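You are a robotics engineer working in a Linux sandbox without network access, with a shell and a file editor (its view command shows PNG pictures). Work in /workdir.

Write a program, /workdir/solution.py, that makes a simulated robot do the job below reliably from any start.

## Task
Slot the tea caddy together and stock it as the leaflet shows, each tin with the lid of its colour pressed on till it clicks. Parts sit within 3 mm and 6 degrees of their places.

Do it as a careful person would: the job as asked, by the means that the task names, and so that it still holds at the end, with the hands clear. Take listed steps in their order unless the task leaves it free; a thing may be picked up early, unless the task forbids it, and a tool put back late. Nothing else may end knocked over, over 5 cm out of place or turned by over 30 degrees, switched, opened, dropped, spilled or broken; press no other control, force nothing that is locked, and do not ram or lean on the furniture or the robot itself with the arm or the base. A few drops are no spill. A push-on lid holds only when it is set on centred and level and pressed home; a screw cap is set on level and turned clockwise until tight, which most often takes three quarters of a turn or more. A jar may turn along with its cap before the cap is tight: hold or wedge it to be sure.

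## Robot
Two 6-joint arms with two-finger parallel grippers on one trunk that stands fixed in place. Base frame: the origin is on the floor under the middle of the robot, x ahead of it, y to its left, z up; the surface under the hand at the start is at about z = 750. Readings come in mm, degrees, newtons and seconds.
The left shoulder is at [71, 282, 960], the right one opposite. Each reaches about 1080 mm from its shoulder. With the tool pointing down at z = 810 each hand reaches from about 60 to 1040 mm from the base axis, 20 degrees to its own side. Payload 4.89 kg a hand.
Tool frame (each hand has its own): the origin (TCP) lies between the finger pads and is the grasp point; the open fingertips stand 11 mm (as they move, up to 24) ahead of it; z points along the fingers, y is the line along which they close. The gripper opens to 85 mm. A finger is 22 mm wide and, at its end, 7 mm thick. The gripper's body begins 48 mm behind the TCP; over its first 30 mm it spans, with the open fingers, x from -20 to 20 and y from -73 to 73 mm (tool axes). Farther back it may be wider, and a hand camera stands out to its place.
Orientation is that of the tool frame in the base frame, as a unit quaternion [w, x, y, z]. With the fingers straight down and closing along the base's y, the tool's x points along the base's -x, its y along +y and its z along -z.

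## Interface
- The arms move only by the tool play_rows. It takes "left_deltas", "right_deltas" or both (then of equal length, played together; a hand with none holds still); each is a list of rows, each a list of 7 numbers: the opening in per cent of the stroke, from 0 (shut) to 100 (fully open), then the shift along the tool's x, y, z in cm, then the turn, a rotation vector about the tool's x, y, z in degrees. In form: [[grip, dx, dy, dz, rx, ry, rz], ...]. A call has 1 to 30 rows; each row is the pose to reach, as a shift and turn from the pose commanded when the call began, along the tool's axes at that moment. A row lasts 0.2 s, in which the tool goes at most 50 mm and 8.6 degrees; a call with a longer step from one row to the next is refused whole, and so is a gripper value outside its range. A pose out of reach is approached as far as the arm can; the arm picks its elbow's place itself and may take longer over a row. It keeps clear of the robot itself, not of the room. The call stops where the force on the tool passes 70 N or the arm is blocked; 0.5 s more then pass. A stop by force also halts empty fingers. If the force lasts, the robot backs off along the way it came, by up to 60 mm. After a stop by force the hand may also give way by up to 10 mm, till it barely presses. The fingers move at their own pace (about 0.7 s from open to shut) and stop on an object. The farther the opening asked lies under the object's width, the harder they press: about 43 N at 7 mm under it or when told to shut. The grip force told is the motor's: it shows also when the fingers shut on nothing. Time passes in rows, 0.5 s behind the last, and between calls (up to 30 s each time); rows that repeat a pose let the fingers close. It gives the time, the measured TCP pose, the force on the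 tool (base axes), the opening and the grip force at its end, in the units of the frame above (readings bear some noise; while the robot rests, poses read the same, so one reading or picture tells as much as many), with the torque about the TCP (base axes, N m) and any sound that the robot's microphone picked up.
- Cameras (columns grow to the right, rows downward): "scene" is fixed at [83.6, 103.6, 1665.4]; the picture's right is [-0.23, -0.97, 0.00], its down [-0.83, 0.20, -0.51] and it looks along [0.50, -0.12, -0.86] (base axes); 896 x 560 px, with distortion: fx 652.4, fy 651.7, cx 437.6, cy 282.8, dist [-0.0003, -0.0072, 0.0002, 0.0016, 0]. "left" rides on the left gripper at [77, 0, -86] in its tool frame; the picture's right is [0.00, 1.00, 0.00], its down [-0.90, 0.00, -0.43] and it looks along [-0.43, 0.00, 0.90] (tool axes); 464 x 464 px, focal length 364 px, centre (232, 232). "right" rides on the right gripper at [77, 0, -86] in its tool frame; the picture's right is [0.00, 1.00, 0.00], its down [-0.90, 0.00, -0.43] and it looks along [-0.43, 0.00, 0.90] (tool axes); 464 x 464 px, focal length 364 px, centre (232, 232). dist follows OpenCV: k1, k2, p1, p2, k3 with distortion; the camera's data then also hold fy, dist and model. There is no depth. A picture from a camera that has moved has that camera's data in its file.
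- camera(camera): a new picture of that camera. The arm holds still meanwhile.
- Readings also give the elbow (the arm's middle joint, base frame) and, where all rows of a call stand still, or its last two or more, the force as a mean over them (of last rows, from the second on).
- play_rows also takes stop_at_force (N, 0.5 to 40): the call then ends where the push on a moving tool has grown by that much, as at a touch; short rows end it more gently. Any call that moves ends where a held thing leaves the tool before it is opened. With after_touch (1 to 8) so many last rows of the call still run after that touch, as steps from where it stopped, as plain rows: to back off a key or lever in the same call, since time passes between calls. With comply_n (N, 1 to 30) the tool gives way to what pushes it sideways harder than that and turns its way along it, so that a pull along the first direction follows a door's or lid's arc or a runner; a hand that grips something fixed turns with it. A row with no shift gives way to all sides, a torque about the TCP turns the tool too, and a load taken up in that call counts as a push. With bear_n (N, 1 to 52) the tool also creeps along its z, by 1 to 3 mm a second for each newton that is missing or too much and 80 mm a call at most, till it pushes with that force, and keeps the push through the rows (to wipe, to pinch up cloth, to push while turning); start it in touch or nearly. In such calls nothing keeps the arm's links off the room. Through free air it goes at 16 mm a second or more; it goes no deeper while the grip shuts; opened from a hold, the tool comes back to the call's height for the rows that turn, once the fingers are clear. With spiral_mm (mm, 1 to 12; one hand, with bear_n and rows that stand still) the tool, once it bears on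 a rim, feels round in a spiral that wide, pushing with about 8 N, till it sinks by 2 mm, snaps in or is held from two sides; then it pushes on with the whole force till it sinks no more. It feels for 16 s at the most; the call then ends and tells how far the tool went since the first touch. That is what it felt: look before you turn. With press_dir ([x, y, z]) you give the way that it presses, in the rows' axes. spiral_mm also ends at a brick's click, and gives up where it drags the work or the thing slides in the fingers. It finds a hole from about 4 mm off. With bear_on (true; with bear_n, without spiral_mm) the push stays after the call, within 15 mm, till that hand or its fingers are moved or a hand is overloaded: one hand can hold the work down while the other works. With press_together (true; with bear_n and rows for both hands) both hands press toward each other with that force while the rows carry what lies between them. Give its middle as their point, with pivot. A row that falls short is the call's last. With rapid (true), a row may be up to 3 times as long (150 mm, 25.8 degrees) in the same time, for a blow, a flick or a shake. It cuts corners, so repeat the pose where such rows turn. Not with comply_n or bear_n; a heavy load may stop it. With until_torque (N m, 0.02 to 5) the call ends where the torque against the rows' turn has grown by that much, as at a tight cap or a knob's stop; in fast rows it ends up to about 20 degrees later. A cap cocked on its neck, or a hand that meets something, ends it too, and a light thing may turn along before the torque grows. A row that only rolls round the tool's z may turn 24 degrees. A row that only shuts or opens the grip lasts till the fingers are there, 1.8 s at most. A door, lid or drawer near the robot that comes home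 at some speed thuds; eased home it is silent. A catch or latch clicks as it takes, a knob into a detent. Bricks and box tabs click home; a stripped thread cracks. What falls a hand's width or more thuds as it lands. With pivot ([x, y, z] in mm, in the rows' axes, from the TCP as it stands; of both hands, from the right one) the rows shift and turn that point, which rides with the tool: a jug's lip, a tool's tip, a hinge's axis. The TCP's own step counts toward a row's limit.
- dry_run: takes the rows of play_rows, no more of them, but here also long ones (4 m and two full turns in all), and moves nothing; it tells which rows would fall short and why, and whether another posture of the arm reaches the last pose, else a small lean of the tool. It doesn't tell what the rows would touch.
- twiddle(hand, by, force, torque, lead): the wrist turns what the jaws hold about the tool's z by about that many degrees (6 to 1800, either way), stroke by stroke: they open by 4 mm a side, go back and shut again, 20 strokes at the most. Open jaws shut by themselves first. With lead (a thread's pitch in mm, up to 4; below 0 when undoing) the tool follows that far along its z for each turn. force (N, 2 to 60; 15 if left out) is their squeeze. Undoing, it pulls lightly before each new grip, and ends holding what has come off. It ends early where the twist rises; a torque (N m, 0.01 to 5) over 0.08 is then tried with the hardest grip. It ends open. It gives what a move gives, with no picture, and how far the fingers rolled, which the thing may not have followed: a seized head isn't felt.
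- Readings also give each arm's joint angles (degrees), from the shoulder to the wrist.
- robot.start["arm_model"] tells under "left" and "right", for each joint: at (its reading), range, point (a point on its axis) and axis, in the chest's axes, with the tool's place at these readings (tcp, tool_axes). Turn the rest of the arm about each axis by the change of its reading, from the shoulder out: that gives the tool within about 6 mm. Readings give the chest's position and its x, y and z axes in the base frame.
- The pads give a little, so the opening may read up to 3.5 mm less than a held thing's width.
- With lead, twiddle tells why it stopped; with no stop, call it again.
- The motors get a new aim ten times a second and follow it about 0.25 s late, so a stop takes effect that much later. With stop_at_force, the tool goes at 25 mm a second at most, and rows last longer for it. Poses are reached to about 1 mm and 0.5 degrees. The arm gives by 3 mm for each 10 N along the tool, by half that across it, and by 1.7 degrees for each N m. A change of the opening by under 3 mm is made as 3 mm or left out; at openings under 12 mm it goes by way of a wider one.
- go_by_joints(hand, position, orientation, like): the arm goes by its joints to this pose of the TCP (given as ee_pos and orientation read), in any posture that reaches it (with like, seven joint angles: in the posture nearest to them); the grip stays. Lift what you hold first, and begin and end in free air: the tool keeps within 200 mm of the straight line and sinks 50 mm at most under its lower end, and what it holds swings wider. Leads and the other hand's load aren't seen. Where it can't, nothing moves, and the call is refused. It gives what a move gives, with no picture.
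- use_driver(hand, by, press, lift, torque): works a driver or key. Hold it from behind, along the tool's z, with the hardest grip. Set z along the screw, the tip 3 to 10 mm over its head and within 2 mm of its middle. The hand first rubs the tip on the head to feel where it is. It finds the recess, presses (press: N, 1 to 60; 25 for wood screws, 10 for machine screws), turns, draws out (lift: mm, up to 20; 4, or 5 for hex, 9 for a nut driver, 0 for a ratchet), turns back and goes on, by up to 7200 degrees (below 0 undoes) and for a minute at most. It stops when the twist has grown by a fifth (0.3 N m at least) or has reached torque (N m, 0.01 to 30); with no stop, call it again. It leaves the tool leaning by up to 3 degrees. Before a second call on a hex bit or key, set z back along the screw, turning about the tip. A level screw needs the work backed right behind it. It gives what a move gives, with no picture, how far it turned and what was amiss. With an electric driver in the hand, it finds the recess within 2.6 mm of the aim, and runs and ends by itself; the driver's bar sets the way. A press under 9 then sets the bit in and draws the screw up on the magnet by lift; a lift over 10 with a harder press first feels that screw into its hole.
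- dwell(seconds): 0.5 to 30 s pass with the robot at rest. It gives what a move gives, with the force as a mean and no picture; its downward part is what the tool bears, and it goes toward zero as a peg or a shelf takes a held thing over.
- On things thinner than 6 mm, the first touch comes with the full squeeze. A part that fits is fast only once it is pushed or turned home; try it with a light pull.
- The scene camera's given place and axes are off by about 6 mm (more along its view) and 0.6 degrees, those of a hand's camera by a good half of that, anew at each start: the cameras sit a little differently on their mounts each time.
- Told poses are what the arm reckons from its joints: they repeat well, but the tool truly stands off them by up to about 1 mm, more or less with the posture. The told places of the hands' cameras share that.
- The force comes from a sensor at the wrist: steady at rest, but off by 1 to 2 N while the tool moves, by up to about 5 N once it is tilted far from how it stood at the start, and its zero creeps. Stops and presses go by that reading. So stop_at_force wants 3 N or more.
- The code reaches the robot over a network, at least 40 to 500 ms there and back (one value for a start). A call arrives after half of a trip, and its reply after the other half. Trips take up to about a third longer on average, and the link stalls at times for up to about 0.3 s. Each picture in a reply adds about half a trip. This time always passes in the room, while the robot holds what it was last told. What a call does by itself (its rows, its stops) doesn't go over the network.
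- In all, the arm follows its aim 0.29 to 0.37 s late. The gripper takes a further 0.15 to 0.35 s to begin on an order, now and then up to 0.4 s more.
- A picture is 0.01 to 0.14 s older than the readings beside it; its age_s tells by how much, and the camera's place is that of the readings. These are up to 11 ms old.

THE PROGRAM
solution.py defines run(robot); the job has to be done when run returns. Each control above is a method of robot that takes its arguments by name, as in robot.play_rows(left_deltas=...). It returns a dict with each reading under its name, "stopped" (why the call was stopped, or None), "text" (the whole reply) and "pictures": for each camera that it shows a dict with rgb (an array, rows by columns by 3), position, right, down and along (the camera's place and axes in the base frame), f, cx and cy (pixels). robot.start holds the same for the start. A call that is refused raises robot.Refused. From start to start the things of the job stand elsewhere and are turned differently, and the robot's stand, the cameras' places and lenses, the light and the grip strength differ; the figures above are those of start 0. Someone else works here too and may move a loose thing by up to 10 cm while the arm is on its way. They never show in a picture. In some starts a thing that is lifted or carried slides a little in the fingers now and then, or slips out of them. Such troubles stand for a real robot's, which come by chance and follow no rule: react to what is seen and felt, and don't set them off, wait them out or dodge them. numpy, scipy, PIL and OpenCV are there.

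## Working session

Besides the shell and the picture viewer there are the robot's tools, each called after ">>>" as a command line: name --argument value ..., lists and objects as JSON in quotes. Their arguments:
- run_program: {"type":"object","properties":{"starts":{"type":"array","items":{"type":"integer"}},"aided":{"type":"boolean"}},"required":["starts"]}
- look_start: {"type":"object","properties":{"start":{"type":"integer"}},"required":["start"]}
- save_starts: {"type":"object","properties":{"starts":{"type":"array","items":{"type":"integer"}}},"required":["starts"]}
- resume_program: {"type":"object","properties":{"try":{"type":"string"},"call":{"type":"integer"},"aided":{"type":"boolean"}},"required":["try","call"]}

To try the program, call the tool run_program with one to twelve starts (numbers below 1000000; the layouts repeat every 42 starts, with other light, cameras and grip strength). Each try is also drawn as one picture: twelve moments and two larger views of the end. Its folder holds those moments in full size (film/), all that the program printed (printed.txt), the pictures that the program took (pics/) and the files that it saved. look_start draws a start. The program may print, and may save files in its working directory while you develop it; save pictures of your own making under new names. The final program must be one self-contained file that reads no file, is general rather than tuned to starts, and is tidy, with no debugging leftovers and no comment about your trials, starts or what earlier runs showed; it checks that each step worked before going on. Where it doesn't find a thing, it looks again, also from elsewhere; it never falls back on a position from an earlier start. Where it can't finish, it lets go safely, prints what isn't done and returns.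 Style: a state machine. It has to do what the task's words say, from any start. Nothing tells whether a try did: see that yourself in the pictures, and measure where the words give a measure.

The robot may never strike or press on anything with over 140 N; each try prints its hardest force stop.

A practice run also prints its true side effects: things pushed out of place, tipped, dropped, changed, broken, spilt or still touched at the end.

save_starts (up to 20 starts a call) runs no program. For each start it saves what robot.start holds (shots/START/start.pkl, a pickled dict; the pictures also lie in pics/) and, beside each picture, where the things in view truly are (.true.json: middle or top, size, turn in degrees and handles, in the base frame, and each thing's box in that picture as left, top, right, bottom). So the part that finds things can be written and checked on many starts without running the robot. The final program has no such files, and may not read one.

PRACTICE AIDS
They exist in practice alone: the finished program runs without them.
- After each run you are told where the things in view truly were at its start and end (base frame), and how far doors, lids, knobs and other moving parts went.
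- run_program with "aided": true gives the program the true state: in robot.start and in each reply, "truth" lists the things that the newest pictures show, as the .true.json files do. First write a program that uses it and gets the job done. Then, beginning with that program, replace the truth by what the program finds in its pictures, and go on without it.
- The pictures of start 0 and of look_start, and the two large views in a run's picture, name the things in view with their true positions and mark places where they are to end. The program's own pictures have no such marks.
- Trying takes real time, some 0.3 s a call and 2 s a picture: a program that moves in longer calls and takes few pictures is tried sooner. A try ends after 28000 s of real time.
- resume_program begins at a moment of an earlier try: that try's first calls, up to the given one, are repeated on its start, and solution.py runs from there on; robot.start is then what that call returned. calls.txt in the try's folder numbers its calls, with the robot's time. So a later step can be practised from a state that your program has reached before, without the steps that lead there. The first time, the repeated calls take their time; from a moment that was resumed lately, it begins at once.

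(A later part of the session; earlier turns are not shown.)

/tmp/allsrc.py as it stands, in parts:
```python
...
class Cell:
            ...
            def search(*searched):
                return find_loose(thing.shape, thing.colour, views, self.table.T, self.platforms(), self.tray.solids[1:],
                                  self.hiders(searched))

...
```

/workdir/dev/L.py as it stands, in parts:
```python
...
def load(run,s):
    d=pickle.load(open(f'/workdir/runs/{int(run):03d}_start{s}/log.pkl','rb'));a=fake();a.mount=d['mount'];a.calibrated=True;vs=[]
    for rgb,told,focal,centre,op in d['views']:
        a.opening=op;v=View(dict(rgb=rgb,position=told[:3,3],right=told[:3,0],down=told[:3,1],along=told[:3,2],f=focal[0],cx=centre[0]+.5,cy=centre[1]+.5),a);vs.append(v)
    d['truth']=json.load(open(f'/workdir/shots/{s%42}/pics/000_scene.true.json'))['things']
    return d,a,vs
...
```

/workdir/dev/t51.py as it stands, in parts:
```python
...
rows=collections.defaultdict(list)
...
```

```bash
cd /workdir; cat src/h_cell.py; cat dev/hook.py; cat dev/L.py; cat dev/sum.py; cat dev/hook_drop.py; cat build.sh
```

```text
# ---------------------------------------------------------------- the robot among its things

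SLIDING = (5, 5, 8)


def upright(T):
    return T[2, 2] > 0.8


class Thing:
    """A part or a fixture: what it is, where it was last seen and, while it is held, how it sits in the hand."""

    def __init__(self, name, shape, T=None, colour=None):
        self.name, self.shape, self.T, self.colour = name, shape, T, colour
        self.in_hand, self.width, self.lost_at, self.seen = None, None, None, True

    @property
    def solids(self):
        return [] if self.T is None else self.shape.at(self.T)

    @property
    def middle(self):
        return self.solids[0].T[:3, 3]

    def lies_under(self, point):
        return self.solids[0].distance(point * (1, 1, 0) + self.middle[2] * Z) < 0.1


class Cell:
    """Both arms and all that is known of the room round them."""

    def __init__(self, robot):
        self.robot, self.readings = robot, dict(robot.start)
        self.arms = [Arm(robot, hand, self.readings) for hand in HANDS]
        self.left, self.right = self.arms
        self.table = Thing("table", TABLE)
        self.base = Thing("base", BASE)
        self.tray = Thing("tray", TRAY)
        self.rack = Thing("rack", RACK)
        self.leaflet = Thing("leaflet", LEAFLET)
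        self.parts = []
        self.unexplored = [box((260, -1500, 0), (1800, 1500, TABLE_Z + 220))]

    def things(self, without=()):
        everything = [self.table, self.base, self.tray, self.rack, self.leaflet] + self.parts
        return [t for t in everything if t.T is not None and t.in_hand is None and t not in without]

    def hiders(self, without=()):
        return [solid for thing in self.things((self.table, *without)) for solid in thing.solids]

    def other(self, arm):
        return self.right if arm is self.left else self.left

    def room(self, without=()):
        """All that stands still and must not be touched."""
        wall = [] if self.table.T is None else [ROOM_WALL.moved(self.table.T)]
        return ROBOT_BODY + wall + self.unexplored + [solid for thing in self.things(without) for solid in thing.solids]

    def go(self, arm, goal, grip=None):
        """Takes a free way to goal, parking the other arm first, and elsewhere if it is still in the way."""
        other, room = self.other(arm), self.room()

        def way_past(T):
            return arm.route(goal, room + other.solids(T)) if arm.keeps_off(goal, other.solids(T), -ARM_MARGIN / 2) else None

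        if self.table.T is not None and not other.parked:
            self.park(other)
        way = way_past(other.aim)
        if way is None and self.table.T is not None and arm.route(goal, room):
            self.park(other, lambda T: arm.keeps_off(goal, other.solids(T), 20) and way_past(T))
            way = way_past(other.aim)
        if way is None:
            raise NoWay(f"the {arm.hand} arm finds no free way")
        arm.parked = False
        arm.move(*way, grip=grip)

    def park(self, arm, suits=lambda T: True):
        """Draws an arm back to its own side."""
        room = self.room()
        for goal in arm.perches():
            way = arm.keeps_off(goal, room, 15) and suits(goal) and arm.route(goal, room + self.other(arm).solids())
            if way:
                arm.move(*way)
                break
        arm.parked = True

    def vantages(self, arm, target, distance, without=(), leans=(-25, -10, 5, 20, 35), unlike=(), spread=30.0,
                 toward=None, size=15.0):
        """Tool poses, the handiest first, from which the hand's camera has the target in clear sight.

        The line of sight differs by about spread from those of the views in unlike and is near the direction toward."""
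        mount = nudged(CAMERA_MOUNT, arm.mount)
        poses, costs = [], []
        for yaw, lean, scale, aside in itertools.product(range(0, 360, 15), leans, (1.0, 1.25), (0, 14)):
            axes = hand_down(yaw, lean)
            sight = axes @ turn(Y * aside) @ mount[:3, 2]
            T = pose(target - sight * distance * scale - axes @ mount[:3, 3], axes)
            gap, angle = apart(arm.aim, T)
            cost = gap / 200 + angle / 45 + 8 * (scale - 1) + aside / 20 + abs(lean) / 60
            cost += sum(max(0, spread - angle_between(sight, target - view.eye)) / 3 for view in unlike)
            costs.append(cost + (0 if toward is None else angle_between(sight, toward) / 3))
            poses.append(T)
        poses, costs = np.array(poses), np.array(costs)
        other, hiders = self.other(arm), self.hiders(without)
        room = self.room() + (other.solids() if other.parked else [] if self.table.T is None else other.solids(next(other.perches())))
        spare = arm.arm_clearance(poses, room)
        marks = target + size * np.array([X, -X, Y, -Y, 0 * Z])
        for i in np.flatnonzero(spare > 0):
            eye = apply(poses[i], mount[:3, 3])
            costs[i] += 12 * np.any([solid.hides(eye, marks) for solid in hiders] + [marks[:, 0] > np.inf], 0).mean()
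        for i in costs.argsort():
            if spare[i] > 0 and arm.keeps_off(poses[i], room):
                yield poses[i]

    def look(self, arm, target, distance, **options):
        """A view of the target from this hand's camera."""
        for T in itertools.islice(self.vantages(arm, np.asarray(target, float), distance, **options), 12):
            try:
                self.go(arm, T)
                in_the_way = distance > 350 and arm.load is None and arm.opening < 50
                if in_the_way and arm.hand_clearance(T, hand_points(STROKE), self.room())[0] > 15:
                    arm.set_grip(STROKE)
                return arm.picture()
            except NoWay:
                continue
        raise NoWay(f"the {arm.hand} hand finds no place to look from")

    def calibrate(self, arm):
        """Fits the camera's mount, and the base's pose with it, to views of the base from several sides."""
        views = []
        for bearing, slant, x, y in ((0, 0, 90, 0), (0, 0, -90, 0), (-90, 30, 60, 0), (0, 30, 0, 60), (90, 30, -60, 0),
                                     (180, 30, 0, -60)):
            toward = self.base.T[:3, :3] @ turn(Z * bearing) @ turn(-Y * slant) @ -Z
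            views.append(self.look(arm, apply(self.base.T, (x, y, BASE_TOP)), 300, without=[self.base], toward=toward,
                                   leans=(-25, 5)))
        first = arm is self.left
        slack, hiders, fits = (8, 8, 3, 0.1, 0.1, 3) if first else (2, 2, 1.5, 0.1, 0.1, 0.2), self.hiders([self.base]), []
        for depth in (0, -6, 6):
            arm.mount = np.r_[0, 0, depth, 0, 0, 0.0]
            T, outline_support = refine(BASE, self.base.T, views, slack, hiders, (12, 8, 5, 3, 2, 1.5), arm)
            _, support = refine(GROOVED_BASE, T, views, np.zeros(6), hiders, (1.5,))
            fits.append((T, (support + outline_support) / 2, arm.mount))
        T, support, arm.mount = max(fits, key=merit_of)
        gap, angle = apart(T, self.base.T)
        if support < 0.55 or not first and (gap > 5 or angle > 0.8):
            arm.mount = np.zeros(6)
            raise Trouble(f"the {arm.hand} camera does not bear out the base")
        if first:
            self.base.T = T
        else:
            shift = self.base.T[:3, 3] - T[:3, 3]
            arm.shift, arm.aim = arm.shift + shift, shifted(arm.aim, shift)
        arm.calibrated = True
        return views

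    def balance(self, arm, views):
        """Notes how warm the tray's grey looks to this hand's camera."""
        x, y = np.meshgrid(np.arange(-122, 123, 5.0), np.arange(-112, 138, 5.0))
        points, samples = apply(self.tray.T, np.stack([x, y, TRAY_TOP + 0 * x], -1).reshape(-1, 3)), []
        for view in views:
            uv = view.project(points[view.sees(points, self.hiders([self.tray]))])
            samples += list(lookup(view.warmth, uv)[lookup(view.hsv, uv)[:, 1] < 0.2])
        if len(samples) < 100:
            raise Trouble(f"the {arm.hand} camera does not show the tray")
        arm.grey = float(np.median(samples))

    def platforms(self):
        return [thing.solids[0] for thing in (self.tray, self.base, self.rack)]

    def riders(self, carrier):
        """The parts that stand on or in the base or the rack."""
        return [part for part in self.things() if part in self.parts and carrier.lies_under(part.middle)]

    def walled(self, carrier):
        """The shape of the base or the rack together with the walls that stand in it, and all that may hide them."""
        walls = [part for part in self.riders(carrier) if part.shape in RACK_WALLS and part.seen and upright(part.T)]
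        parts = [(carrier.shape, np.eye(4))] + [(wall.shape, inv(carrier.T) @ wall.T) for wall in walls]
        return joined(parts, 4), self.hiders([carrier] + walls)

    def shift(self, carrier, T):
        """Notes a new pose of the base or the rack; what stands on it goes along."""
        for part in self.riders(carrier):
            part.T = T @ inv(carrier.T) @ part.T
        carrier.T = T

    def follow(self, carrier, views):
        """Notes just where the views show the base or the rack. Returns False if they show that it is not there."""
        shape, hiders = self.walled(carrier)
        if sum(len(shape.edges(carrier.T, view, hiders)[0]) for view in views) < 40:
            return True
        T, support = refine(shape, carrier.T, views, (1, 1, 0, 0, 0, 0.4), hiders, (4, 2.5, 1.5))
        if support > SURE:
            self.shift(carrier, T)
        return support > 0.55

    def relocate(self, arm, carrier):
        """Finds the base or the rack again after it has been moved."""
        shape, hiders = self.walled(carrier)
        if carrier is self.base and len(shape.solids) == 1:
            shape = GROOVED_BASE
        self.unexplored = [drum(260, 0, 130).moved(carrier.T)]
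        views = []
        for _ in range(3):
            views.append(self.look(arm, carrier.middle, 440, without=[carrier], unlike=views, spread=20, toward=-Z))
        coarse = sweep(shape, carrier.T, views[:2], hiders, x=(114, 6), y=(114, 6), rz=(30, 2.5))
        fine = sweep(shape, coarse, views, hiders, x=(6, 1.5), y=(6, 1.5), rz=(2.4, 0.6))
        T, support = max((refine(shape, start, views, (5, 5, 0, 0, 0, 2), hiders, (4, 3, 2, 1.5))
                          for start in (carrier.T, coarse, fine)), key=merit_of)
        self.unexplored = []
        if support < SEEN:
            raise Lost(f"the {carrier.name} is not to be found")
        self.shift(carrier, T)

    def has_moved(self, arm, carrier, views):
        """Keeps up with the base or the rack. Returns whether it had to be found in a new place."""
        before = carrier.T
        if self.follow(carrier, views):
            return False
        self.relocate(arm, carrier)
        return max(apart(before, carrier.T)) > 2

    def fit_from(self, thing, T, views, play=None):
        return fit_loose(thing.shape, thing.colour, T, views, self.hiders([thing]), play, expected=thing.T is not None)

    def fit(self, thing, views):
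        """The pose of a thing near where it is thought to be, and how well the views bear it out."""
        found = self.fit_from(thing, thing.T, views)
        if found[1] < CLEAR:
            T = sweep(thing.shape, thing.T, views, self.hiders([thing]), x=(6, 1.5), y=(6, 1.5), z=(4.5, 1.5))
            found = max(found, self.fit_from(thing, T, views), key=merit_of)
        return self.grounded(thing, *found, views)

    def fit_level(self, thing, T, views, play=SLIDING):
        """Like fit, for a thing that has the height and the tilt of T and so much play round it."""
        found = self.fit_from(thing, T, views, play)
        if found[1] < CLEAR:
            T = sweep(thing.shape, T, views, self.hiders([thing]), flat(T[:3, 3], heading(T[:3, 0])),
                      x=(1.5 * play[0], 1.5), y=(1.5 * play[1], 1.5))
            found = max(found, self.fit_from(thing, T, views, play), key=merit_of)
        return found

    def grounded(self, thing, T, merit, views):
        """The pose and merit of a loose thing, made to rest flat on the table or the tray if the views allow that."""
        up = T[:3, np.abs(T[2, :3]).argmax()]
        up = unit(Z - T[2, 2] * T[:3, 2]) if thing.shape.solids[0].cylinder and abs(T[2, 2]) < 0.5 else up * np.sign(up[2])
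        level = pose(T[:3, 3], turn(unit(np.cross(up, Z)) * angle_between(up, Z)) @ T[:3, :3])
        rest = resting(thing.shape, level, self.platforms())[0]
        if thing.shape in RACK_WALLS or apart(rest, level)[1] > 0.1 or abs(rest[2, 3] - level[2, 3]) > 5 or up[2] < 0.98:
            return T, merit
        found = self.fit_from(thing, rest, views, SLIDING)
        return found if found[1] > merit - 0.08 else (T, merit)

    def fit_held(self, thing, view):
        """How the thing sits in the fingers now, as it may have slid in them; None if the view does not show it."""
        view.held, start, pads = [], view.tool @ thing.in_hand, view.tool @ pose(12 * Z)
        slack = (1.5, 1, 1.5, 1, 1.5, 0.3)
        T, support = refine(thing.shape, start, [view], slack, reaches=(5, 3, 2), about=pads)
        if support < 0.8:
            slid = sweep(thing.shape, start, [view], about=pads, x=(14, 1), z=(14, 1), ry=(20, 2))
            slid, better = refine(thing.shape, slid, [view], slack, reaches=(4, 3, 2), about=pads)
            if better > support + 0.12:
                T, support = slid, better
        view.held = thing.shape.at(T)
        slide = inv(pads) @ T @ inv(start) @ pads
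        step = np.r_[slide[:3, 3], turn_of(slide)] * (1, 0, 1, 0, 1, 0)
        return inv(view.tool) @ stepped(start, step, pads) if support > SEEN else None

    def find(self, thing, views):
        """The likeliest pose of a part whose place is not known, and its merit."""
        if thing.shape not in RACK_WALLS:
            def search(*searched):
                return find_loose(thing.shape, thing.colour, views, self.table.T, self.platforms(), self.tray.solids[1:],
                                  self.hiders(searched))

            found = search(self.tray)
            if found[1] < SEEN and thing.lost_at is not None:
                T, merit = search(self.tray, self.base, self.rack)
                found = (T, merit) if merit > SURE else found
            if found[1] < CLEAR and thing.lost_at is not None and thing.shape.solids[0].cylinder:
                found = max(found, find_fallen(thing.shape, thing.colour, thing.lost_at, views, self.table.T, self.platforms(),
                                               self.hiders([self.tray])), key=merit_of)
            if found[0] is None:
                return found
            return self.grounded(thing, *found, nearest_views(views, found[0][:3, 3] + 20 * Z, 5, self.hiders([self.tray])))
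        slots = [self.rack.T @ rack_slot(i) for i in range(len(RACK_WALLS))]
        slots += [self.base.T @ place for shape, place in WALL_PLACES if shape is thing.shape]
< truncated lines 288-317 >
... scale * (190 + solid.half.max()), without=[thing],
                                 toward=toward, unlike=unlike, size=0.6 * min(solid.half[0], 25))
            except NoWay:
                continue
        raise NoWay(f"the {thing.name} cannot be looked at")


# ======== development only
import pickle, time, traceback, os, io
SHAPES = {k: v for k, v in globals().items() if isinstance(v, Shape)}
CLASSES = {c.__name__: c for c in (Job, Step, Cell, Thing, Arm, View, Solid, Grasp, Plan, Trouble, NoWay)}
View.__getstate__ = lambda self: {k: v for k, v in self.__dict__.items() if k != 'clear'}
class Saver(pickle.Pickler):
    def persistent_id(self, o):
        if isinstance(o, Shape): return next(k for k, v in SHAPES.items() if v is o)
        if isinstance(o, type) and CLASSES.get(o.__name__) is o: return o.__name__
        if o is ROBOT: return 'robot'
class Loader(pickle.Unpickler):
    def persistent_load(self, k): return ROBOT if k == 'robot' else SHAPES.get(k) or CLASSES[k]
LOG = []
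def log(*a): LOG.append(' '.join(str(x) for x in a))
def r1(v): return np.round(np.asarray(v, float), 1).tolist()
class Counter:
    def __init__(self, robot): self.robot, self.start, self.Refused, self.n, self.pics = robot, robot.start, robot.Refused, 0, 0
    def __getattr__(self, name):
        def call(**kw):
            self.n += 1; self.pics += name == 'camera'
            r = getattr(self.robot, name)(**kw)
            if r.get('stopped') and "row's line" not in r['stopped'] or 'spiral_mm' in kw: log('   STOP', self.n, r['stopped'], [l[:150] for l in r['text'].split('\n') if 'spiral' in l or 'felt' in l])
            if name != 'camera': open('trace.txt', 'a').write(f"#{self.n} {name} {[(k, v) for k, v in kw.items() if 'deltas' not in k]}\n" + '\n'.join(l for l in r.get('text', '').split('\n') if not re.match(r'(left|right)_(joint|elbow|orient|moment)|chest', l)) + '\n')
            for h in re.findall(r"heard: (.*)", r.get('text', '')): log('   heard', self.n, h)
            return r
        return call
def spy(cls, name, show):
    f = getattr(cls, name)
    def g(*a, **k):
        pre = show(*a, **k); r = f(*a, **k); m = pre(r)
        if m: log('  ', name, *m)
        return r
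    setattr(cls, name, g)
def _fit(c, t, vs):
    return lambda r: (t.name, len(vs), round(r[1], 2), r1(apart(r[0], t.T)))
spy(Cell, 'fit_level', lambda c, t, T, vs, play=None: lambda r: (len(vs), round(r[1], 2), r1(apart(r[0], T))))
spy(Cell, 'balance', lambda c, a, vs: lambda r: (a.hand, round(a.grey, 3)))
def _follow(c, t, vs):
    T = t.T
    return lambda r: (not r or apart(T, t.T)[0] > .8) and (t.name, r, r1(apart(T, t.T)))
def _held(c, t, v):
    def f(r):
        if r is None: return ('NONE',)
        p = pose(12 * Z); D = inv(p) @ r @ inv(t.in_hand) @ p
        return r1([D[0, 3], D[2, 3], turn_of(D)[1]]),
    return f
spy(Cell, 'fit', _fit); spy(Cell, 'follow', _follow); spy(Cell, 'fit_held', _held)
spy(Cell, 'find', lambda c, t, vs: lambda r: (t.name, len(vs), round(r[1], 2), r[0] is not None and (r1(apply(inv(c.table.T), r[0][:3, 3])), round(angle_between(r[0][:3, 2], Z)))))
spy(Cell, 'amiss', lambda c, ps, vs: lambda r: [p.name for p in r])
spy(Cell, 'relocate', lambda c, a, t: (lambda T: lambda r: (t.name, r1(apart(T, t.T))))(t.T))
spy(Cell, 'calibrate', lambda c, a: lambda r: (a.hand, r1(a.mount), r1(a.shift)))
spy(Arm, 'feel', lambda a, *g, force, step: lambda r: (r or force > 8) and (force, r, r1(a.tool[2, 3] - (JOB.destination @ inv(a.load.in_hand) if a.load else g[-1])[2, 3]), r1(a.force)))
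_sc = slot_contrast
def slot_contrast(*a):
    r = _sc(*a); log('   slot', r and round(r, 3)); return r
_bs = busyness
def busyness(*a):
    r = _bs(*a); log('   busy', r and round(r, 1)); return r
RESUME = None
STOP_AT = None
SAVE_AT = ('sight', 'choose', 'carry', 'check', 'recover', 'find_stock', 'review', 'finish')
def _guard(f):
    def g(self, state):
        def h():
            try: return state()
            except ValueError: log(traceback.format_exc()[-700:]); print('VALUEERROR'); raise
        return f(self, h)
    return g
Job.advance = _guard(Job.advance)
def run(robot):
    global ROBOT, JOB
    ROBOT = Counter(robot); odd = []
    if RESUME:
        job, name, ROBOT.n = Loader(open(RESUME, 'rb')).load(); state = getattr(job, name)
        for p in job.cell.parts: p.__dict__.setdefault('lost_at', None)
        if 'PATCH' in globals(): state = PATCH(job) or state
    else:
        job = Job(ROBOT); state = job.find_caddy
    JOB = job
    try:
        while state:
            name = state.__name__
            job.cell.readings.pop('pictures', None)
            if name in SAVE_AT or name == STOP_AT:
                if not isinstance(job.trouble, (str, type(None))): job.trouble = str(job.trouble)
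                Saver(open(f'state_{ROBOT.n:03d}_{name}.pkl', 'wb')).dump((job, name, ROBOT.n))
            if name == STOP_AT: break
            if name in ('sight', 'survey', 'recover', 'press', 'replan', 'put_back', 'review', 'finish', 'find_caddy'):
                log(name, job.thing and job.thing.name, f'call {ROBOT.n} pic {ROBOT.pics} t {job.cell.readings["clock"]:.0f}', job.trouble if name in ('recover', 'survey') else '')
                if name not in ('sight', 'review', 'finish') and ROBOT.n > 25: odd.append(f'{name}@{ROBOT.n}')
            if 'BEFORE' in globals(): state = BEFORE(job, name) or state
            state = job.advance(state)
            if name == 'choose' and job.plan: log('   plan', job.plan.arm.hand, 'final' if job.final else 'STOPOVER', round(job.plan.cost, 1), 'lean', round(angle_between((job.thing.T @ job.plan.grasp.tool)[:3, 2], -Z)), 'open', job.plan.opening)
            if name == 'check' and job.final and job.thing.T is not None: log('   error', r1(job.step.error(job.thing.T)), job.step.done)
            open('log.txt', 'w').write('\n'.join(LOG) + '\n')
    except Exception:
        print(traceback.format_exc()[-900:])
    print(ROBOT.n, 'calls', *odd[:14])
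import glob,pickle,json,sys,types,time
src=''.join(open(f).read() for f in sorted(glob.glob('/workdir/src/[a-z]_*.py')))
open('/tmp/allsrc.py','w').write(src)
exec(compile(src,'/tmp/allsrc.py','exec'))
from grid import grid
from PIL import Image
np.set_printoptions(suppress=True,precision=2,linewidth=170)
U=np.array([.7071,-.7071,0]);V=np.array([.7071,.7071,0])
def rundir(n): return glob.glob(f'/workdir/runs/{int(n):03d}_*')[0]
def fake(hand='left'): return types.SimpleNamespace(mount=np.zeros(6),calibrated=False,tool=None,opening=85,hand=hand,load=None)
def gam(im,g=.65): return (255*(im/255.)**g).astype(np.uint8)
def overlay(view,items,zoom=1,size=None,centre=None,hiders=(),col=(0,255,255)):
    im=cv2.resize(gam(view.rgb),None,fx=zoom,fy=zoom,interpolation=cv2.INTER_CUBIC)
    for shape,T in items:
        p,w=shape.edges(T,view,hiders)
        for u in view.project(apply(T,p)):
            x,y=((u+.5)*zoom-.5).round().astype(int)
            im[max(y,0):y+1+(zoom>1.9),max(x,0):x+1+(zoom>1.9)]=col
    if size:
        c=(view.project(items[0][1][:3,3] if centre is None else centre)*zoom).astype(int)
        im=cv2.getRectSubPix(im,(size,size),(float(c[0]),float(c[1])))
    return im
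def ruled(view,o,ex,ey,w,h,s,step=5):
    a,b=np.meshgrid((np.arange(w)-w/2)*s,(np.arange(h)-h/2)*s)
    uv=view.project(np.asarray(o,float)+a[...,None]*ex+b[...,None]*ey).astype(np.float32)
    im=gam(cv2.remap(view.rgb,uv,None,cv2.INTER_CUBIC))
    for k in range(-600,601,step):
        x=int(round(w/2+k/s));y=int(round(h/2+k/s))
        cv2.line(im,(x,h-8),(x,h),(255,255,0),1);cv2.putText(im,str(k),(x-8,h-12),0,.3,(255,255,0))
        cv2.line(im,(0,y),(8,y),(255,255,0),1);cv2.putText(im,str(k),(10,y+3),0,.3,(255,255,0))
        for j in range(-600,601,step): cv2.circle(im,(x,int(round(h/2+j/s))),0,(0,255,255),1)
    return im
def shot(s):
    d=pickle.load(open(f'/workdir/shots/{s}/start.pkl','rb'))
    t=json.load(open(f'/workdir/shots/{s}/pics/000_scene.true.json'))['things']
    vs={'scene':View(d['pictures']['scene'])}
    for h in HANDS:
        a=fake(h);w,x,y,z=d[h+'_orientation'];a.tool=pose(d[h+'_ee_pos'],Rotation.from_quat([x,y,z,w]).as_matrix());vs[h]=View(d['pictures'][h],a)
    return d,t,vs
class Mock:
    Refused=RuntimeError
    def __init__(self,s):
        self.start=pickle.load(open(f'/workdir/shots/{s}/start.pkl','rb'));self.r={k:v for k,v in self.start.items() if k!='pictures'};self.calls=0
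        self.T={h:pose(self.r[h+'_ee_pos'],Rotation.from_quat(np.roll(self.r[h+'_orientation'],-1)).as_matrix()) for h in HANDS}
    def play_rows(self,left_deltas=None,right_deltas=None,**o):
        h='left' if left_deltas else 'right';rows=left_deltas or right_deltas;r=np.array(rows[-1]);self.calls+=1
        self.T[h]=nudged(self.T[h],np.r_[r[1:4]*10,r[4:]]);self.r['clock']+=.2*len(rows)+.8
        self.r[h+'_ee_pos']=self.T[h][:3,3];self.r[h+'_orientation']=np.roll(Rotation.from_matrix(self.T[h][:3,:3]).as_quat(),1);self.r[h+'_opening']=r[0]*.85
        return dict(self.r,stopped=None,text='')
    def camera(self,camera):
        p=dict(self.start['pictures'][camera])
        if camera!='scene':
            C=self.T[camera]@CAMERA_MOUNT;p.update(position=C[:3,3],right=C[:3,0],down=C[:3,1],along=C[:3,2])
        return dict(pictures={camera:p})
def load(run,s):
    d=pickle.load(open(f'/workdir/runs/{int(run):03d}_start{s}/log.pkl','rb'));a=fake();a.mount=d['mount'];a.calibrated=True;vs=[]
    for rgb,told,focal,centre,op in d['views']:
        a.opening=op;v=View(dict(rgb=rgb,position=told[:3,3],right=told[:3,0],down=told[:3,1],along=told[:3,2],f=focal[0],cx=centre[0]+.5,cy=centre[1]+.5),a);vs.append(v)
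    d['truth']=json.load(open(f'/workdir/shots/{s%42}/pics/000_scene.true.json'))['things']
    return d,a,vs
def state(run,s,name):
    import io
    f=name if '/' in name else glob.glob(f'/workdir/runs/{int(run):03d}_start{s}/state_{name}*')[0]
    SH={k:v for k,v in globals().items() if isinstance(v,Shape)}
    class Ld(pickle.Unpickler):
        def persistent_load(self,k): return None if k=='robot' else SH.get(k) or globals()[k]
    j=Ld(open(f,'rb')).load()[0]
    for p in j.cell.parts: p.__dict__.setdefault('lost_at',None);p.__dict__.setdefault('seen',True)
    for a in j.cell.arms: a.__dict__.setdefault('barred',[]);a.__dict__.setdefault('grey',None)
    for v in j.views: v.__dict__.setdefault('held',[])
    return j
def pic(run,s,n,cell):
    f=sorted(glob.glob(f'/workdir/runs/{int(run):03d}_start{s}/pics/*.png'));f=[x for x in f if not x.split('/')[-1].startswith('000')][n]
    j=json.load(open(f[:-4]+'.json'));j['rgb']=np.array(Image.open(f));a=cell.left if 'left' in f else cell.right
    j['position']=np.array(j['position'])+a.shift
    return View(j,a)
def picn(run,s,n,cell):
    f=glob.glob(f'/workdir/runs/{int(run):03d}_start{s}/pics/{n:03d}_*.png')[0]
    j=json.load(open(f[:-4]+'.json'));j['rgb']=np.array(Image.open(f));a=cell.left if 'left' in f else cell.right
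    j['position']=np.array(j['position'])+a.shift
    return View(j,a)
def calls(run,s,lo=0,hi=9999):
    return [(int(x.split('/')[-1][:3]),x.split('/')[-1][4]) for x in sorted(glob.glob(f'/workdir/runs/{int(run):03d}_start{s}/pics/*.png')) if lo<=int(x.split('/')[-1][:3])<=hi]
def sheet(ims,cols=3,f='/workdir/dev/o.png'):
    ims=list(ims)
    while len(ims)%cols: ims.append(ims[0]*0)
    Image.fromarray(np.vstack([np.hstack(ims[i:i+cols]) for i in range(0,len(ims),cols)])).save(f)
def snaps(view,shape,T,hid,zoom=3,size=700,centre=None,reach=2.5):
    im=cv2.resize(gam(view.rgb),None,fx=zoom,fy=zoom,interpolation=cv2.INTER_CUBIC)
    p,w=shape.edges(T,view,hid);uv,n=project_edges(view,T,p,w);o,wt=view.snap(uv,n,reach)
    for u,k,d,q in zip(uv,n,o,wt):
        a=tuple(((u+.5)*zoom-.5).round().astype(int));b=tuple(((u+k*d+.5)*zoom-.5).round().astype(int))
        col=(255,0,255) if q<=.15 else (0,255,0) if abs(d)<.9 else (255,0,0)
        cv2.line(im,a,b,col,1);cv2.circle(im,a,1,col,-1)
    c=view.project(T[:3,3] if centre is None else centre)*zoom
    return cv2.getRectSubPix(im,(size,size),(float(c[0]),float(c[1])))
import sys,glob,re
run=int(sys.argv[1])
for d in sorted(glob.glob(f'/workdir/runs/{run:03d}_start*')):
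    if len(sys.argv)>2 and d.split('start')[1] not in sys.argv[2:]: continue
    out=[];cur='';worst=0;so=0;low=1
    for l in open(d+'/log.txt').read().split('\n'):
        if l.startswith('sight'): cur=l[6:l.index(' call')]
        m=re.match(r'   error \[([-\d.]+), ([-\d.]+), ([-\d.]+)\] (\w+)',l)
        if m and m[4]=='True': worst=max(worst,float(m[1]))
        if m and m[4]=='False': out.append(f'{cur} off {m[1]},{m[2]},{m[3]}')
        so+='STOPOVER' in l
        m=re.match(r'(recover|survey|press|replan|put_back) (.*) call (\d+) pic \d+ t \d+ ?(.*)',l)
        if m and int(m[3])>25: out.append(f"{m[1]}@{m[3]} {m[4] or m[2]}".replace('the ','').replace(' out of fingers','').replace(' is not to be found','?'))
        if 'STOP ' in l and 'left the tool' not in l: out.append(cur+(' grope' if 'None [' in l else l[7:90]))
        if l.startswith('   relocate') or 'thud' in l or l.startswith('   amiss'): out.append(l.strip())
        m=re.match(r'   find (.*) (\d+) ([\d.]+) (.*)',l)
        if m and cur: out.append(f'[{m[3]} {m[4][-4:-1]}]')
    print(d.split('/')[-1],f'worst {worst} stopovers {so}:','; '.join(out)[:1500])

def lay(job, thing, places, grasps):
    cell = job.cell
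    job.thing = thing; job.step = next(s for s in job.steps if s.thing is thing)
    log('lay', thing.name, job.bear_out(thing), ROBOT.n)
    pl = Planner(cell, thing); t = time.time()
    job.plan = pl.plan(grasps, places(pl)); job.final = False
    if job.plan is None: log('  no plan'); return
    log('  plan', job.plan.arm.hand, round(job.plan.cost, 1), round(angle_between(job.plan.grasp.tool[:3, 2], -Z)), round(time.time() - t, 1))
    job.arm, thing.T = job.plan.arm, thing.T @ job.plan.turn; job.head_for(job.plan.target)
    state = job.pick
    while state.__name__ not in ('check', 'next_step', 'sight', 'finish', 'survey'):
        state = job.advance(state)
    log('  end', state.__name__, job.trouble, job.bear_out(thing), r1(thing.middle), round(angle_between(thing.T[:3, 2], Z)), 'pic', ROBOT.pics)
LAID = {}
def BEFORE(job, name):
    by = {p.name: p for p in job.cell.parts}
    if name == 'sight' and job.thing.shape is CLIP and not LAID:
        LAID[None] = 1
        for n, how in DROPS:
            t = by[n]; LAID[t] = 1
            lay(job, t, lambda pl: pl.resting_places(lying=True), SHIFTING[t.shape])
            if how == 'flip': lay(job, t, lambda pl: [flipped(t.shape, T) for T in pl.resting_places()], SHIFTING[t.shape] + RIGHTING[t.shape])
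        return job.next_step
    if name == 'sight' and LAID.pop(job.thing, 0):
        job.thing.T = flat((*job.thing.middle[:2] + (20, -15), 752)); job.thing.seen = False
#!/bin/sh
# usage: build.sh [hookfile]
cd /workdir; cat src/[a-z]_*.py $1 > solution.py; python -m py_compile solution.py && rm -rf __pycache__
```

```bash
cd /workdir; sed -n 280,325p src/h_cell.py; cat dev/sub.py; cat dev/t51.py; cat dev/t49.py; cat dev/t50.py
```

```text
            if found[1] < CLEAR and thing.lost_at is not None and thing.shape.solids[0].cylinder:
                found = max(found, find_fallen(thing.shape, thing.colour, thing.lost_at, views, self.table.T, self.platforms(),
                                               self.hiders([self.tray])), key=merit_of)
            if found[0] is None:
                return found
            return self.grounded(thing, *found, nearest_views(views, found[0][:3, 3] + 20 * Z, 5, self.hiders([self.tray])))
        slots = [self.rack.T @ rack_slot(i) for i in range(len(RACK_WALLS))]
        slots += [self.base.T @ place for shape, place in WALL_PLACES if shape is thing.shape]
        walls = [part.T[:3, 3] for part in self.things() if part.shape in RACK_WALLS]
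        found = [(None, 0.0)]
        for slot in slots:
            if all(np.linalg.norm(slot[:3, 3] - wall) > 12 for wall in walls):
                T = sweep(thing.shape, slot, views, self.hiders(), x=(40, 2), rx=(8, 2))
                found.append(fit_loose(thing.shape, thing.colour, T, views, self.hiders()))
        return max(found, key=merit_of)

    def amiss(self, parts, views):
        """Those of the parts whose places the views show without them."""
        def missing(part):
            hiders, skin = self.hiders([part]), apply(part.T, part.shape.skin)
            showing = [view for view in views if view.sees(skin, hiders).mean() > 0.6]
            return showing and colour_share(part.shape, part.T, part.colour, showing, hiders, True) < 0.2

        return [part for part in parts if missing(part)]

    def inspect(self, arm, thing, unlike=()):
        """A close and slanted view of a thing: of a flat one from the side of a face, of a lying one from an end."""
        solid = thing.solids[0]
        across = solid.T[:3, 1] if upright(solid.T) else solid.T[:3, 2]
        eye = unlike[-1].eye if unlike else arm.shoulder
        across = across * np.sign(across @ (thing.middle - eye)) * (-1 if unlike else 1)
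        if not solid.cylinder and upright(solid.T):
            toward = 0.5 * across - Z
        else:
            toward = 0.9 * across - Z if abs(solid.T[2, 2]) < 0.8 else None
        for scale in (1.0, 1.5):
            try:
                return self.look(arm, thing.middle + 0.5 * solid.half[2] * Z, scale * (190 + solid.half.max()), without=[thing],
                                 toward=toward, unlike=unlike, size=0.6 * min(solid.half[0], 25))
            except NoWay:
                continue
        raise NoWay(f"the {thing.name} cannot be looked at")

def sub(f,a,b,n=1):
    f='/workdir/src/'+f if '/' not in f else f
    s=open(f).read(); assert s.count(a)>=1,(f,a); assert n!=1 or s.count(a)==1,(f,a,s.count(a)); open(f,'w').write(s.replace(a,b))
from L import *
import collections,os
rows=collections.defaultdict(list)
for d in sorted(sum([glob.glob(f'/workdir/runs/{r:03d}_*') for r in map(int,sys.argv[1:])],[])):
    fs=sorted(glob.glob(d+'/state_*'),key=lambda f:int(f.split('_')[-2 if 'find_stock' not in f else -3]))
    for a,b in zip(fs,fs[1:]):
        if not a.endswith('check.pkl'): continue
        j=state(0,0,a)
        if not j.final or j.thing.shape in RACK_WALLS: continue
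        k=state(0,0,b);i=j.steps.index(j.step);s2=k.steps[i]
        if s2.thing.T is None: continue
        R=j.arm.aim[:3,:3];x=unit(R[:,0]*(1,1,0));y=np.cross(Z,x)
        pre=(j.thing.T-j.step.goal)[:3,3];post=(s2.thing.T-s2.goal)[:3,3];bs=(k.cell.base.T-j.cell.base.T)[:3,3]
        lean=np.degrees(np.arcsin(-R[2,0]))
        rows[j.thing.name.split()[-1]].append((pre@x,pre@y,post@x,post@y,bs@x,bs@y,lean,j.arm.side))
for n,r in rows.items():
    r=np.array(r);print(n,len(r),'mean',r.mean(0),'\n   sd',r.std(0));print('   corr post x with pre x, base x, lean:',np.array([np.corrcoef(r[:,2],r[:,i])[0,1] for i in (0,4,6)]),' y:',np.array([np.corrcoef(r[:,3],r[:,i])[0,1] for i in (1,5)]))
pickle.dump(rows,open('/tmp/rows.pkl','wb'))
from L import *
cases=[(20,20,'313_find','red tin',(817,365,790)),(20,9,'486_find','blue pot',(696,-22,781))]+[(21,9,'*laid',n,None) for n in ('white pot','brown pot','green tin','red lid','yellow lid','blue pot','yellow tin','green lid')]
for run,s,st,n,P in cases[:2]:
    j=state(run,s,st);c=j.cell;p=next(p for p in c.parts if p.name==n)
    P=p.middle if P is None else np.array(P,float);T0=p.T;p.T=None;p.lost_at=P+(40,-30,50);t=time.time()
    T,m=c.find(p,j.views);sh=p.shape
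    print(n,round(m,2),apply(T,sh.solids[0].T[:3,3])-P,round(angle_between(T[:3,2],Z)),T0 is not None and round(angle_between(T[:3,2],T0[:3,2])),round(time.time()-t,1))
    if T0 is not None: T=T0
    c.unexplored=[];p.T=T;step=next(s for s in j.steps if s.thing is p);pl=Planner(c,p);t=time.time()
    r=pl.plan(KINDS[sh].grasps,[step.aim]);f=r is not None;r=r or pl.stopover(step.aim)
    print('     ',f,r and (r.arm.hand,round(r.cost,1),round(angle_between(r.grasp.tool[:3,2],-Z)),round(angle_between(r.target[:3,2],Z))),round(time.time()-t,1))
from L import *
j=state(25,14,'184_find') if glob.glob('/workdir/runs/025_start14/state_184_find*') else state(25,14,sorted(glob.glob('/workdir/runs/025_start14/state_*find_stock*'))[1]);c=j.cell
P=np.array([611,298,774.]);ims=[overlay(v,[(RACK,c.rack.T)],1.5,440,P) for v in j.views[:3]]
j=state(25,16,'490_recover');c=j.cell;p=j.thing
print(p.T,p.middle,apply(inv(c.table.T),p.middle),c.table.T[:3,:3].T@p.T[:3,2],c.left.shoulder,np.linalg.norm(p.middle-c.left.shoulder))
ims+=[overlay(v,[(p.shape,p.T)],1,440,p.middle) for v in j.views[:3]]
sheet(ims,3)
camera() reply has only pictures (no readings). ee_pos readings have a constant per-start offset (~1.3mm left) vs told camera -> work in the camera-told frame (tool = told @ inv(MOUNT)).
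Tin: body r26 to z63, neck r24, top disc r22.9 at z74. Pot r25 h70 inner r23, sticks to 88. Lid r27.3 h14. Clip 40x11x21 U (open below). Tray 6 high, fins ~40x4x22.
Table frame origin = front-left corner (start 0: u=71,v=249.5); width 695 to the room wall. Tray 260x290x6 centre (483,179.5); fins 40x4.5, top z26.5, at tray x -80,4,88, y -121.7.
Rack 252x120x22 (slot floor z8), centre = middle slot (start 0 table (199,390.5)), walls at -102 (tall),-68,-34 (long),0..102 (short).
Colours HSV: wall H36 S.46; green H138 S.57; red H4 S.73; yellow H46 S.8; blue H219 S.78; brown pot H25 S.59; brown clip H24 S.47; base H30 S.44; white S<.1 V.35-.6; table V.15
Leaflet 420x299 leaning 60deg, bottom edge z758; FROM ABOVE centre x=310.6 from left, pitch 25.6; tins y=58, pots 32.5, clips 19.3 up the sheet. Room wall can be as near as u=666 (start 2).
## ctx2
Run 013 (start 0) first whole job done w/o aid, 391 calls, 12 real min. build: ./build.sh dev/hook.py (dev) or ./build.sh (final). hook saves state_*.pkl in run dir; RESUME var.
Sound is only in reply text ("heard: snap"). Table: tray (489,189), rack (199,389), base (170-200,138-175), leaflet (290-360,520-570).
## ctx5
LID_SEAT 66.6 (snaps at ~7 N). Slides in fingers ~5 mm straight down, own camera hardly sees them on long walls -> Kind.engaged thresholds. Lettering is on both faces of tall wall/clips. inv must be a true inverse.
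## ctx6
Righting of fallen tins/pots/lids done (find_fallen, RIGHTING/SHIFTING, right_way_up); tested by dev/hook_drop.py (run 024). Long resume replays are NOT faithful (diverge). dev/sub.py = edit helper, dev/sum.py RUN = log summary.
```

```bash
cd /workdir; ls runs/025_start8 | grep -v state_; ls runs/025_start8/pics | tail -4; cd dev; python t51.py 19 20 24 25 2>&1 | tail -14; python - <<'E'
import pickle,numpy as np
np.set_printoptions(suppress=True,precision=1,linewidth=170)
r=np.array(pickle.load(open('/tmp/rows.pkl','rb'))['clip'])
print(r[np.argsort(r[:,6])][:,[0,2,4,6,7]].T)
E
```

```text
calls.txt
film
film.png
log.txt
pics
printed.txt
solution.py
trace.txt
504_left.json
504_left.png
506_left.json
506_left.png
clip 62 mean [-0.21 -0.26 -0.35 -0.04  0.02 -0.12 -0.4   0.71] 
   sd [ 0.8   0.46  0.81  0.34  0.38  0.38 16.14  0.7 ]
   corr post x with pre x, base x, lean: [ 0.54 -0.18 -0.03]  y: [ 0.43 -0.35]
tin 63 mean [ 0.07  0.18  0.57  0.23 -0.03 -0.02  7.79  0.87] 
   sd [ 0.54  0.51  1.31  0.54  0.24  0.17 20.94  0.49]
   corr post x with pre x, base x, lean: [ 0.17 -0.34  0.47]  y: [ 0.44 -0.3 ]
lid 60 mean [ 0.29  0.53  0.29  0.39  0.02 -0.01  9.49  0.5 ] 
   sd [ 1.24  1.    1.01  0.91  0.24  0.21 18.38  0.87]
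   corr post x with pre x, base x, lean: [0.83 0.   0.03]  y: [ 0.8  -0.08]
pot 52 mean [-0.08  0.19 -0.02  0.28  0.05 -0.05 11.76  0.65] 
   sd [ 0.51  0.46  0.72  0.45  0.33  0.23 23.59  0.76]
   corr post x with pre x, base x, lean: [ 0.32 -0.24  0.27]  y: [ 0.72 -0.18]
[[ -1.1  -0.   -0.5  -0.5   0.1   0.9   0.6  -0.9  -1.    1.1   0.    1.9  -0.7  -0.1  -1.1  -1.1   1.   -1.9  -1.2   1.   -2.2   0.7   0.5  -1.5   0.5   0.4  -0.2
   -0.8  -0.8  -0.5   0.3  -0.2   1.    1.7  -1.2  -0.3  -0.6  -0.3  -0.6  -1.1  -0.9  -0.3   0.1  -0.2  -0.1  -0.5  -0.3  -0.2  -0.4  -0.7   0.7   0.1   0.5  -0.3
   -0.5  -1.1  -0.    0.4   0.2  -0.5   0.1  -0.5]
 [ -0.9  -0.1  -0.9  -0.5   0.3   1.1   0.4  -0.9  -0.6  -0.2   0.5   2.5  -0.9  -1.5  -1.8  -1.4  -1.1  -1.8  -1.7  -0.3  -1.8   0.2  -1.9  -1.   -1.5   0.1   0.1
   -0.1  -0.4  -1.   -0.3  -0.5   0.3  -0.2  -1.1  -0.6   1.   -0.3  -0.6   0.2   0.2   0.3   0.    0.    1.   -0.5   0.1  -0.2  -0.3   0.2   0.4  -1.    1.1  -0.5
   -0.7  -0.7  -0.6   0.4  -0.   -0.6  -0.1  -1. ]
 [ -0.5   0.3  -0.2  -0.8  -0.1  -0.3  -0.    0.6   0.3   0.3   0.2  -0.1  -0.3  -0.4   0.2   0.2   0.9   0.1  -0.   -0.1   0.3  -0.4   0.3   0.2  -0.4   0.3   0.
   -0.   -0.1   0.1  -0.   -0.1  -0.1   0.6   0.4   0.1   0.4   0.1   0.3   0.5   0.5   0.2   0.3   0.5  -1.   -0.5  -0.4  -0.   -0.2  -0.9   0.    1.    0.2   0.
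   -0.   -0.5  -0.   -0.4  -0.3  -0.   -0.1   0.2]
 [-38.  -38.  -37.9 -37.9 -28.3 -27.9 -27.8 -27.6 -15.8 -15.5 -10.1 -10.   -2.   -2.   -2.   -2.   -1.9  -1.8  -1.5  -1.2  -1.1  -0.8  -0.8  -0.5  -0.4  -0.    0.
    0.1   0.5   0.6   0.6   0.6   0.7   0.8   0.9   1.    1.1   1.2   1.2   1.2   1.3   1.3   1.4   1.5   1.5   1.6   1.9   2.8  15.1  15.2  15.6  15.6  15.7  15.9
   16.2  16.3  16.5  16.6  28.1  28.8  30.1  38.3]
 [  1.    1.    1.    1.    1.    1.    1.    1.    1.    1.    1.    1.    1.    1.    1.    1.    1.    1.    1.    1.    1.    1.    1.    1.    1.    1.   -1.
    1.    1.    1.   -1.    1.    1.    1.    1.    1.    1.    1.    1.    1.    1.    1.    1.    1.    1.    1.   -1.    1.    1.    1.   -1.    1.   -1.    1.
    1.    1.   -1.   -1.   -1.    1.   -1.    1. ]]
```

```bash
cd /workdir; grep -n -m1 -B22 -A22 "'stop_at_force', 25" runs/025_start8/trace.txt | cut -c1-220
```

```text
1721-clock: 439.7
1722-left_ee_pos: [366.4, 92.8, 832.9]
1723-left_force: [1.2, 0.9, 1.2]
1724-left_opening: 10.8
1725-left_gripper_force: 28.7
1726-right_ee_pos: [289.2, -613.6, 1120.1]
1727-right_force: [-0.2, 0.3, -0.1]
1728-right_opening: 85.2
1729-right_gripper_force: 0.0
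1730-left joints allow a turn about the tool's z of: [160.0, -180.0]
1731-#213 play_rows [('stop_at_force', 6)]
1732-clock: 441.9
1733-left_ee_pos: [366.4, 92.7, 826.8]
1734-left_force: [1.1, -0.3, 2.0]
1735-left_opening: 10.8
1736-left_gripper_force: 29.3
1737-right_ee_pos: [289.2, -613.6, 1120.1]
1738-right_force: [0.1, 0.1, 0.1]
1739-right_opening: 85.2
1740-right_gripper_force: 0.1
1741-left joints allow a turn about the tool's z of: [160.0, -180.0]
1742-stopped in row 7 (left hand): the force on the tool changed by as much as was asked; the commanded pose now lies on the row's line, as far along as the tool got
1743:#214 play_rows [('stop_at_force', 25)]
1744-clock: 444.1
1745-left_ee_pos: [366.7, 92.2, 826.6]
1746-left_force: [1.0, 0.3, 3.8]
1747-left_opening: 10.8
1748-left_gripper_force: 29.2
1749-right_ee_pos: [289.2, -613.6, 1120.1]
1750-right_force: [0.0, 0.1, 0.4]
1751-right_opening: 85.2
1752-right_gripper_force: 0.0
1753-left joints allow a turn about the tool's z of: [160.0, -180.0]
1754-stopped in row 8 (left hand): the force on the tool changed by as much as was asked; the commanded pose now lies on the row's line, as far along as the tool got
1755-#215 play_rows []
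1756-clock: 445.7
1757-left_ee_pos: [365.7, 92.7, 825.7]
1758-left_force: [1.1, 0.5, 0.8]
1759-left_mean force: [1.16, 0.25, 1.47]
1760-left_opening: 17.1
1761-left_gripper_force: 0.0
1762-right_ee_pos: [289.2, -613.6, 1120.1]
1763-right_force: [-0.2, -0.4, 0.2]
1764-right_mean force: [-0.35, -0.08, 0.44]
1765-right_opening: 85.2
```

```bash
cd /workdir/dev; cat > t52.py <<'E'
import re,glob,sys,numpy as np
np.set_printoptions(suppress=True,precision=1,linewidth=170)
rows=[]
for d in sorted(sum([glob.glob(f'/workdir/runs/{r:03d}_*') for r in map(int,sys.argv[1:])],[])):
    B=open(d+'/trace.txt').read().split('#')[1:]
    def g(b,k): return np.array(eval(re.search(k+r': (.*)',b)[1]))
    for i,b in enumerate(B):
        if "'stop_at_force', 25)" in b.split('\n')[0] and "force', 6)" in B[i-1].split('\n')[0]:
            h='left' if g(b,'left_gripper_force')>5 else 'right'
            P=np.array([g(B[k],h+'_ee_pos') for k in range(i-4,i+3)])
            rows.append((P-P[0])[1:,:2].ravel().tolist()+[P[4,2]-P[3,2],P[5,2]-P[3,2]])
r=np.array(rows);print(len(r));print('hover feel7 feel6 push release lift');print(np.sqrt((r[:,:12].reshape(-1,6,2)**2).sum(2).mean(0)).round(2));print(r[:14])
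E
python t52.py 24 25
```

```text
27
hover feel7 feel6 push release lift
[0.9 1.  1.  1.2 1.1 1.1]
[[ 1.2  0.2  1.9  0.1  2.1 -0.3  1.6 -0.3  1.7 -0.4  1.4 -0.3 -1.1 -1.1]
 [-0.5  0.3 -0.4  0.1  0.1  0.1  0.6  0.7  0.1 -0.2 -0.3 -0.2 -0.8 -0.6]
 [-0.5  0.2 -0.4  0.2 -0.2  0.2  0.5  0.4  0.3  0.7  0.   0.6 -0.4 -1. ]
 [ 1.4 -0.3  1.4 -0.2  1.2 -0.3  2.2 -1.   0.8 -0.3  0.7  0.3 -0.8 -1.3]
 [ 0.3  0.2  0.4 -0.1  0.4 -0.2  1.3 -0.5  0.4  0.1  0.3  0.2 -1.  -1.4]
 [-0.4 -0.1  0.4  0.5  0.8  0.9  0.3  1.2  0.   0.9 -0.3  0.9 -0.1 -0.3]
 [ 0.4 -0.2  0.4 -0.1  0.6 -0.5  0.8 -0.7  0.1  0.2 -0.1  0.3 -0.8 -0.6]
 [ 0.1  1.1  0.3  0.9  0.1  1.1  0.4  0.6  0.3  0.1 -0.2  0.3 -0.7 -0.7]
 [ 1.2 -0.1  0.6  0.2  0.3  0.3  0.7  0.3  1.1  0.3  0.4  0.7 -0.5 -1.2]
 [-0.5 -0.3 -0.3 -0.2  0.  -0.6  0.5 -0.9 -0.4  0.1 -0.8 -0.3  0.  -0.9]
 [ 0.1 -1.6  0.7 -2.   0.9 -2.1  1.6 -2.4  0.7 -2.2  0.7 -2.3 -0.1 -0.9]
 [-0.9 -0.2 -0.7  0.5 -0.5  0.3 -0.3  0.  -0.6  0.4 -1.   0.2 -0.1 -1. ]
 [-0.8  0.5 -0.9  0.4 -0.7  0.2 -0.3  0.  -0.9  0.1 -0.7  0.4 -0.7 -0.9]
 [ 0.4 -0.9  0.6 -0.8  0.7 -1.   1.4 -1.4  0.6 -1.5  0.4 -1.3 -0.5 -0.8]]
```

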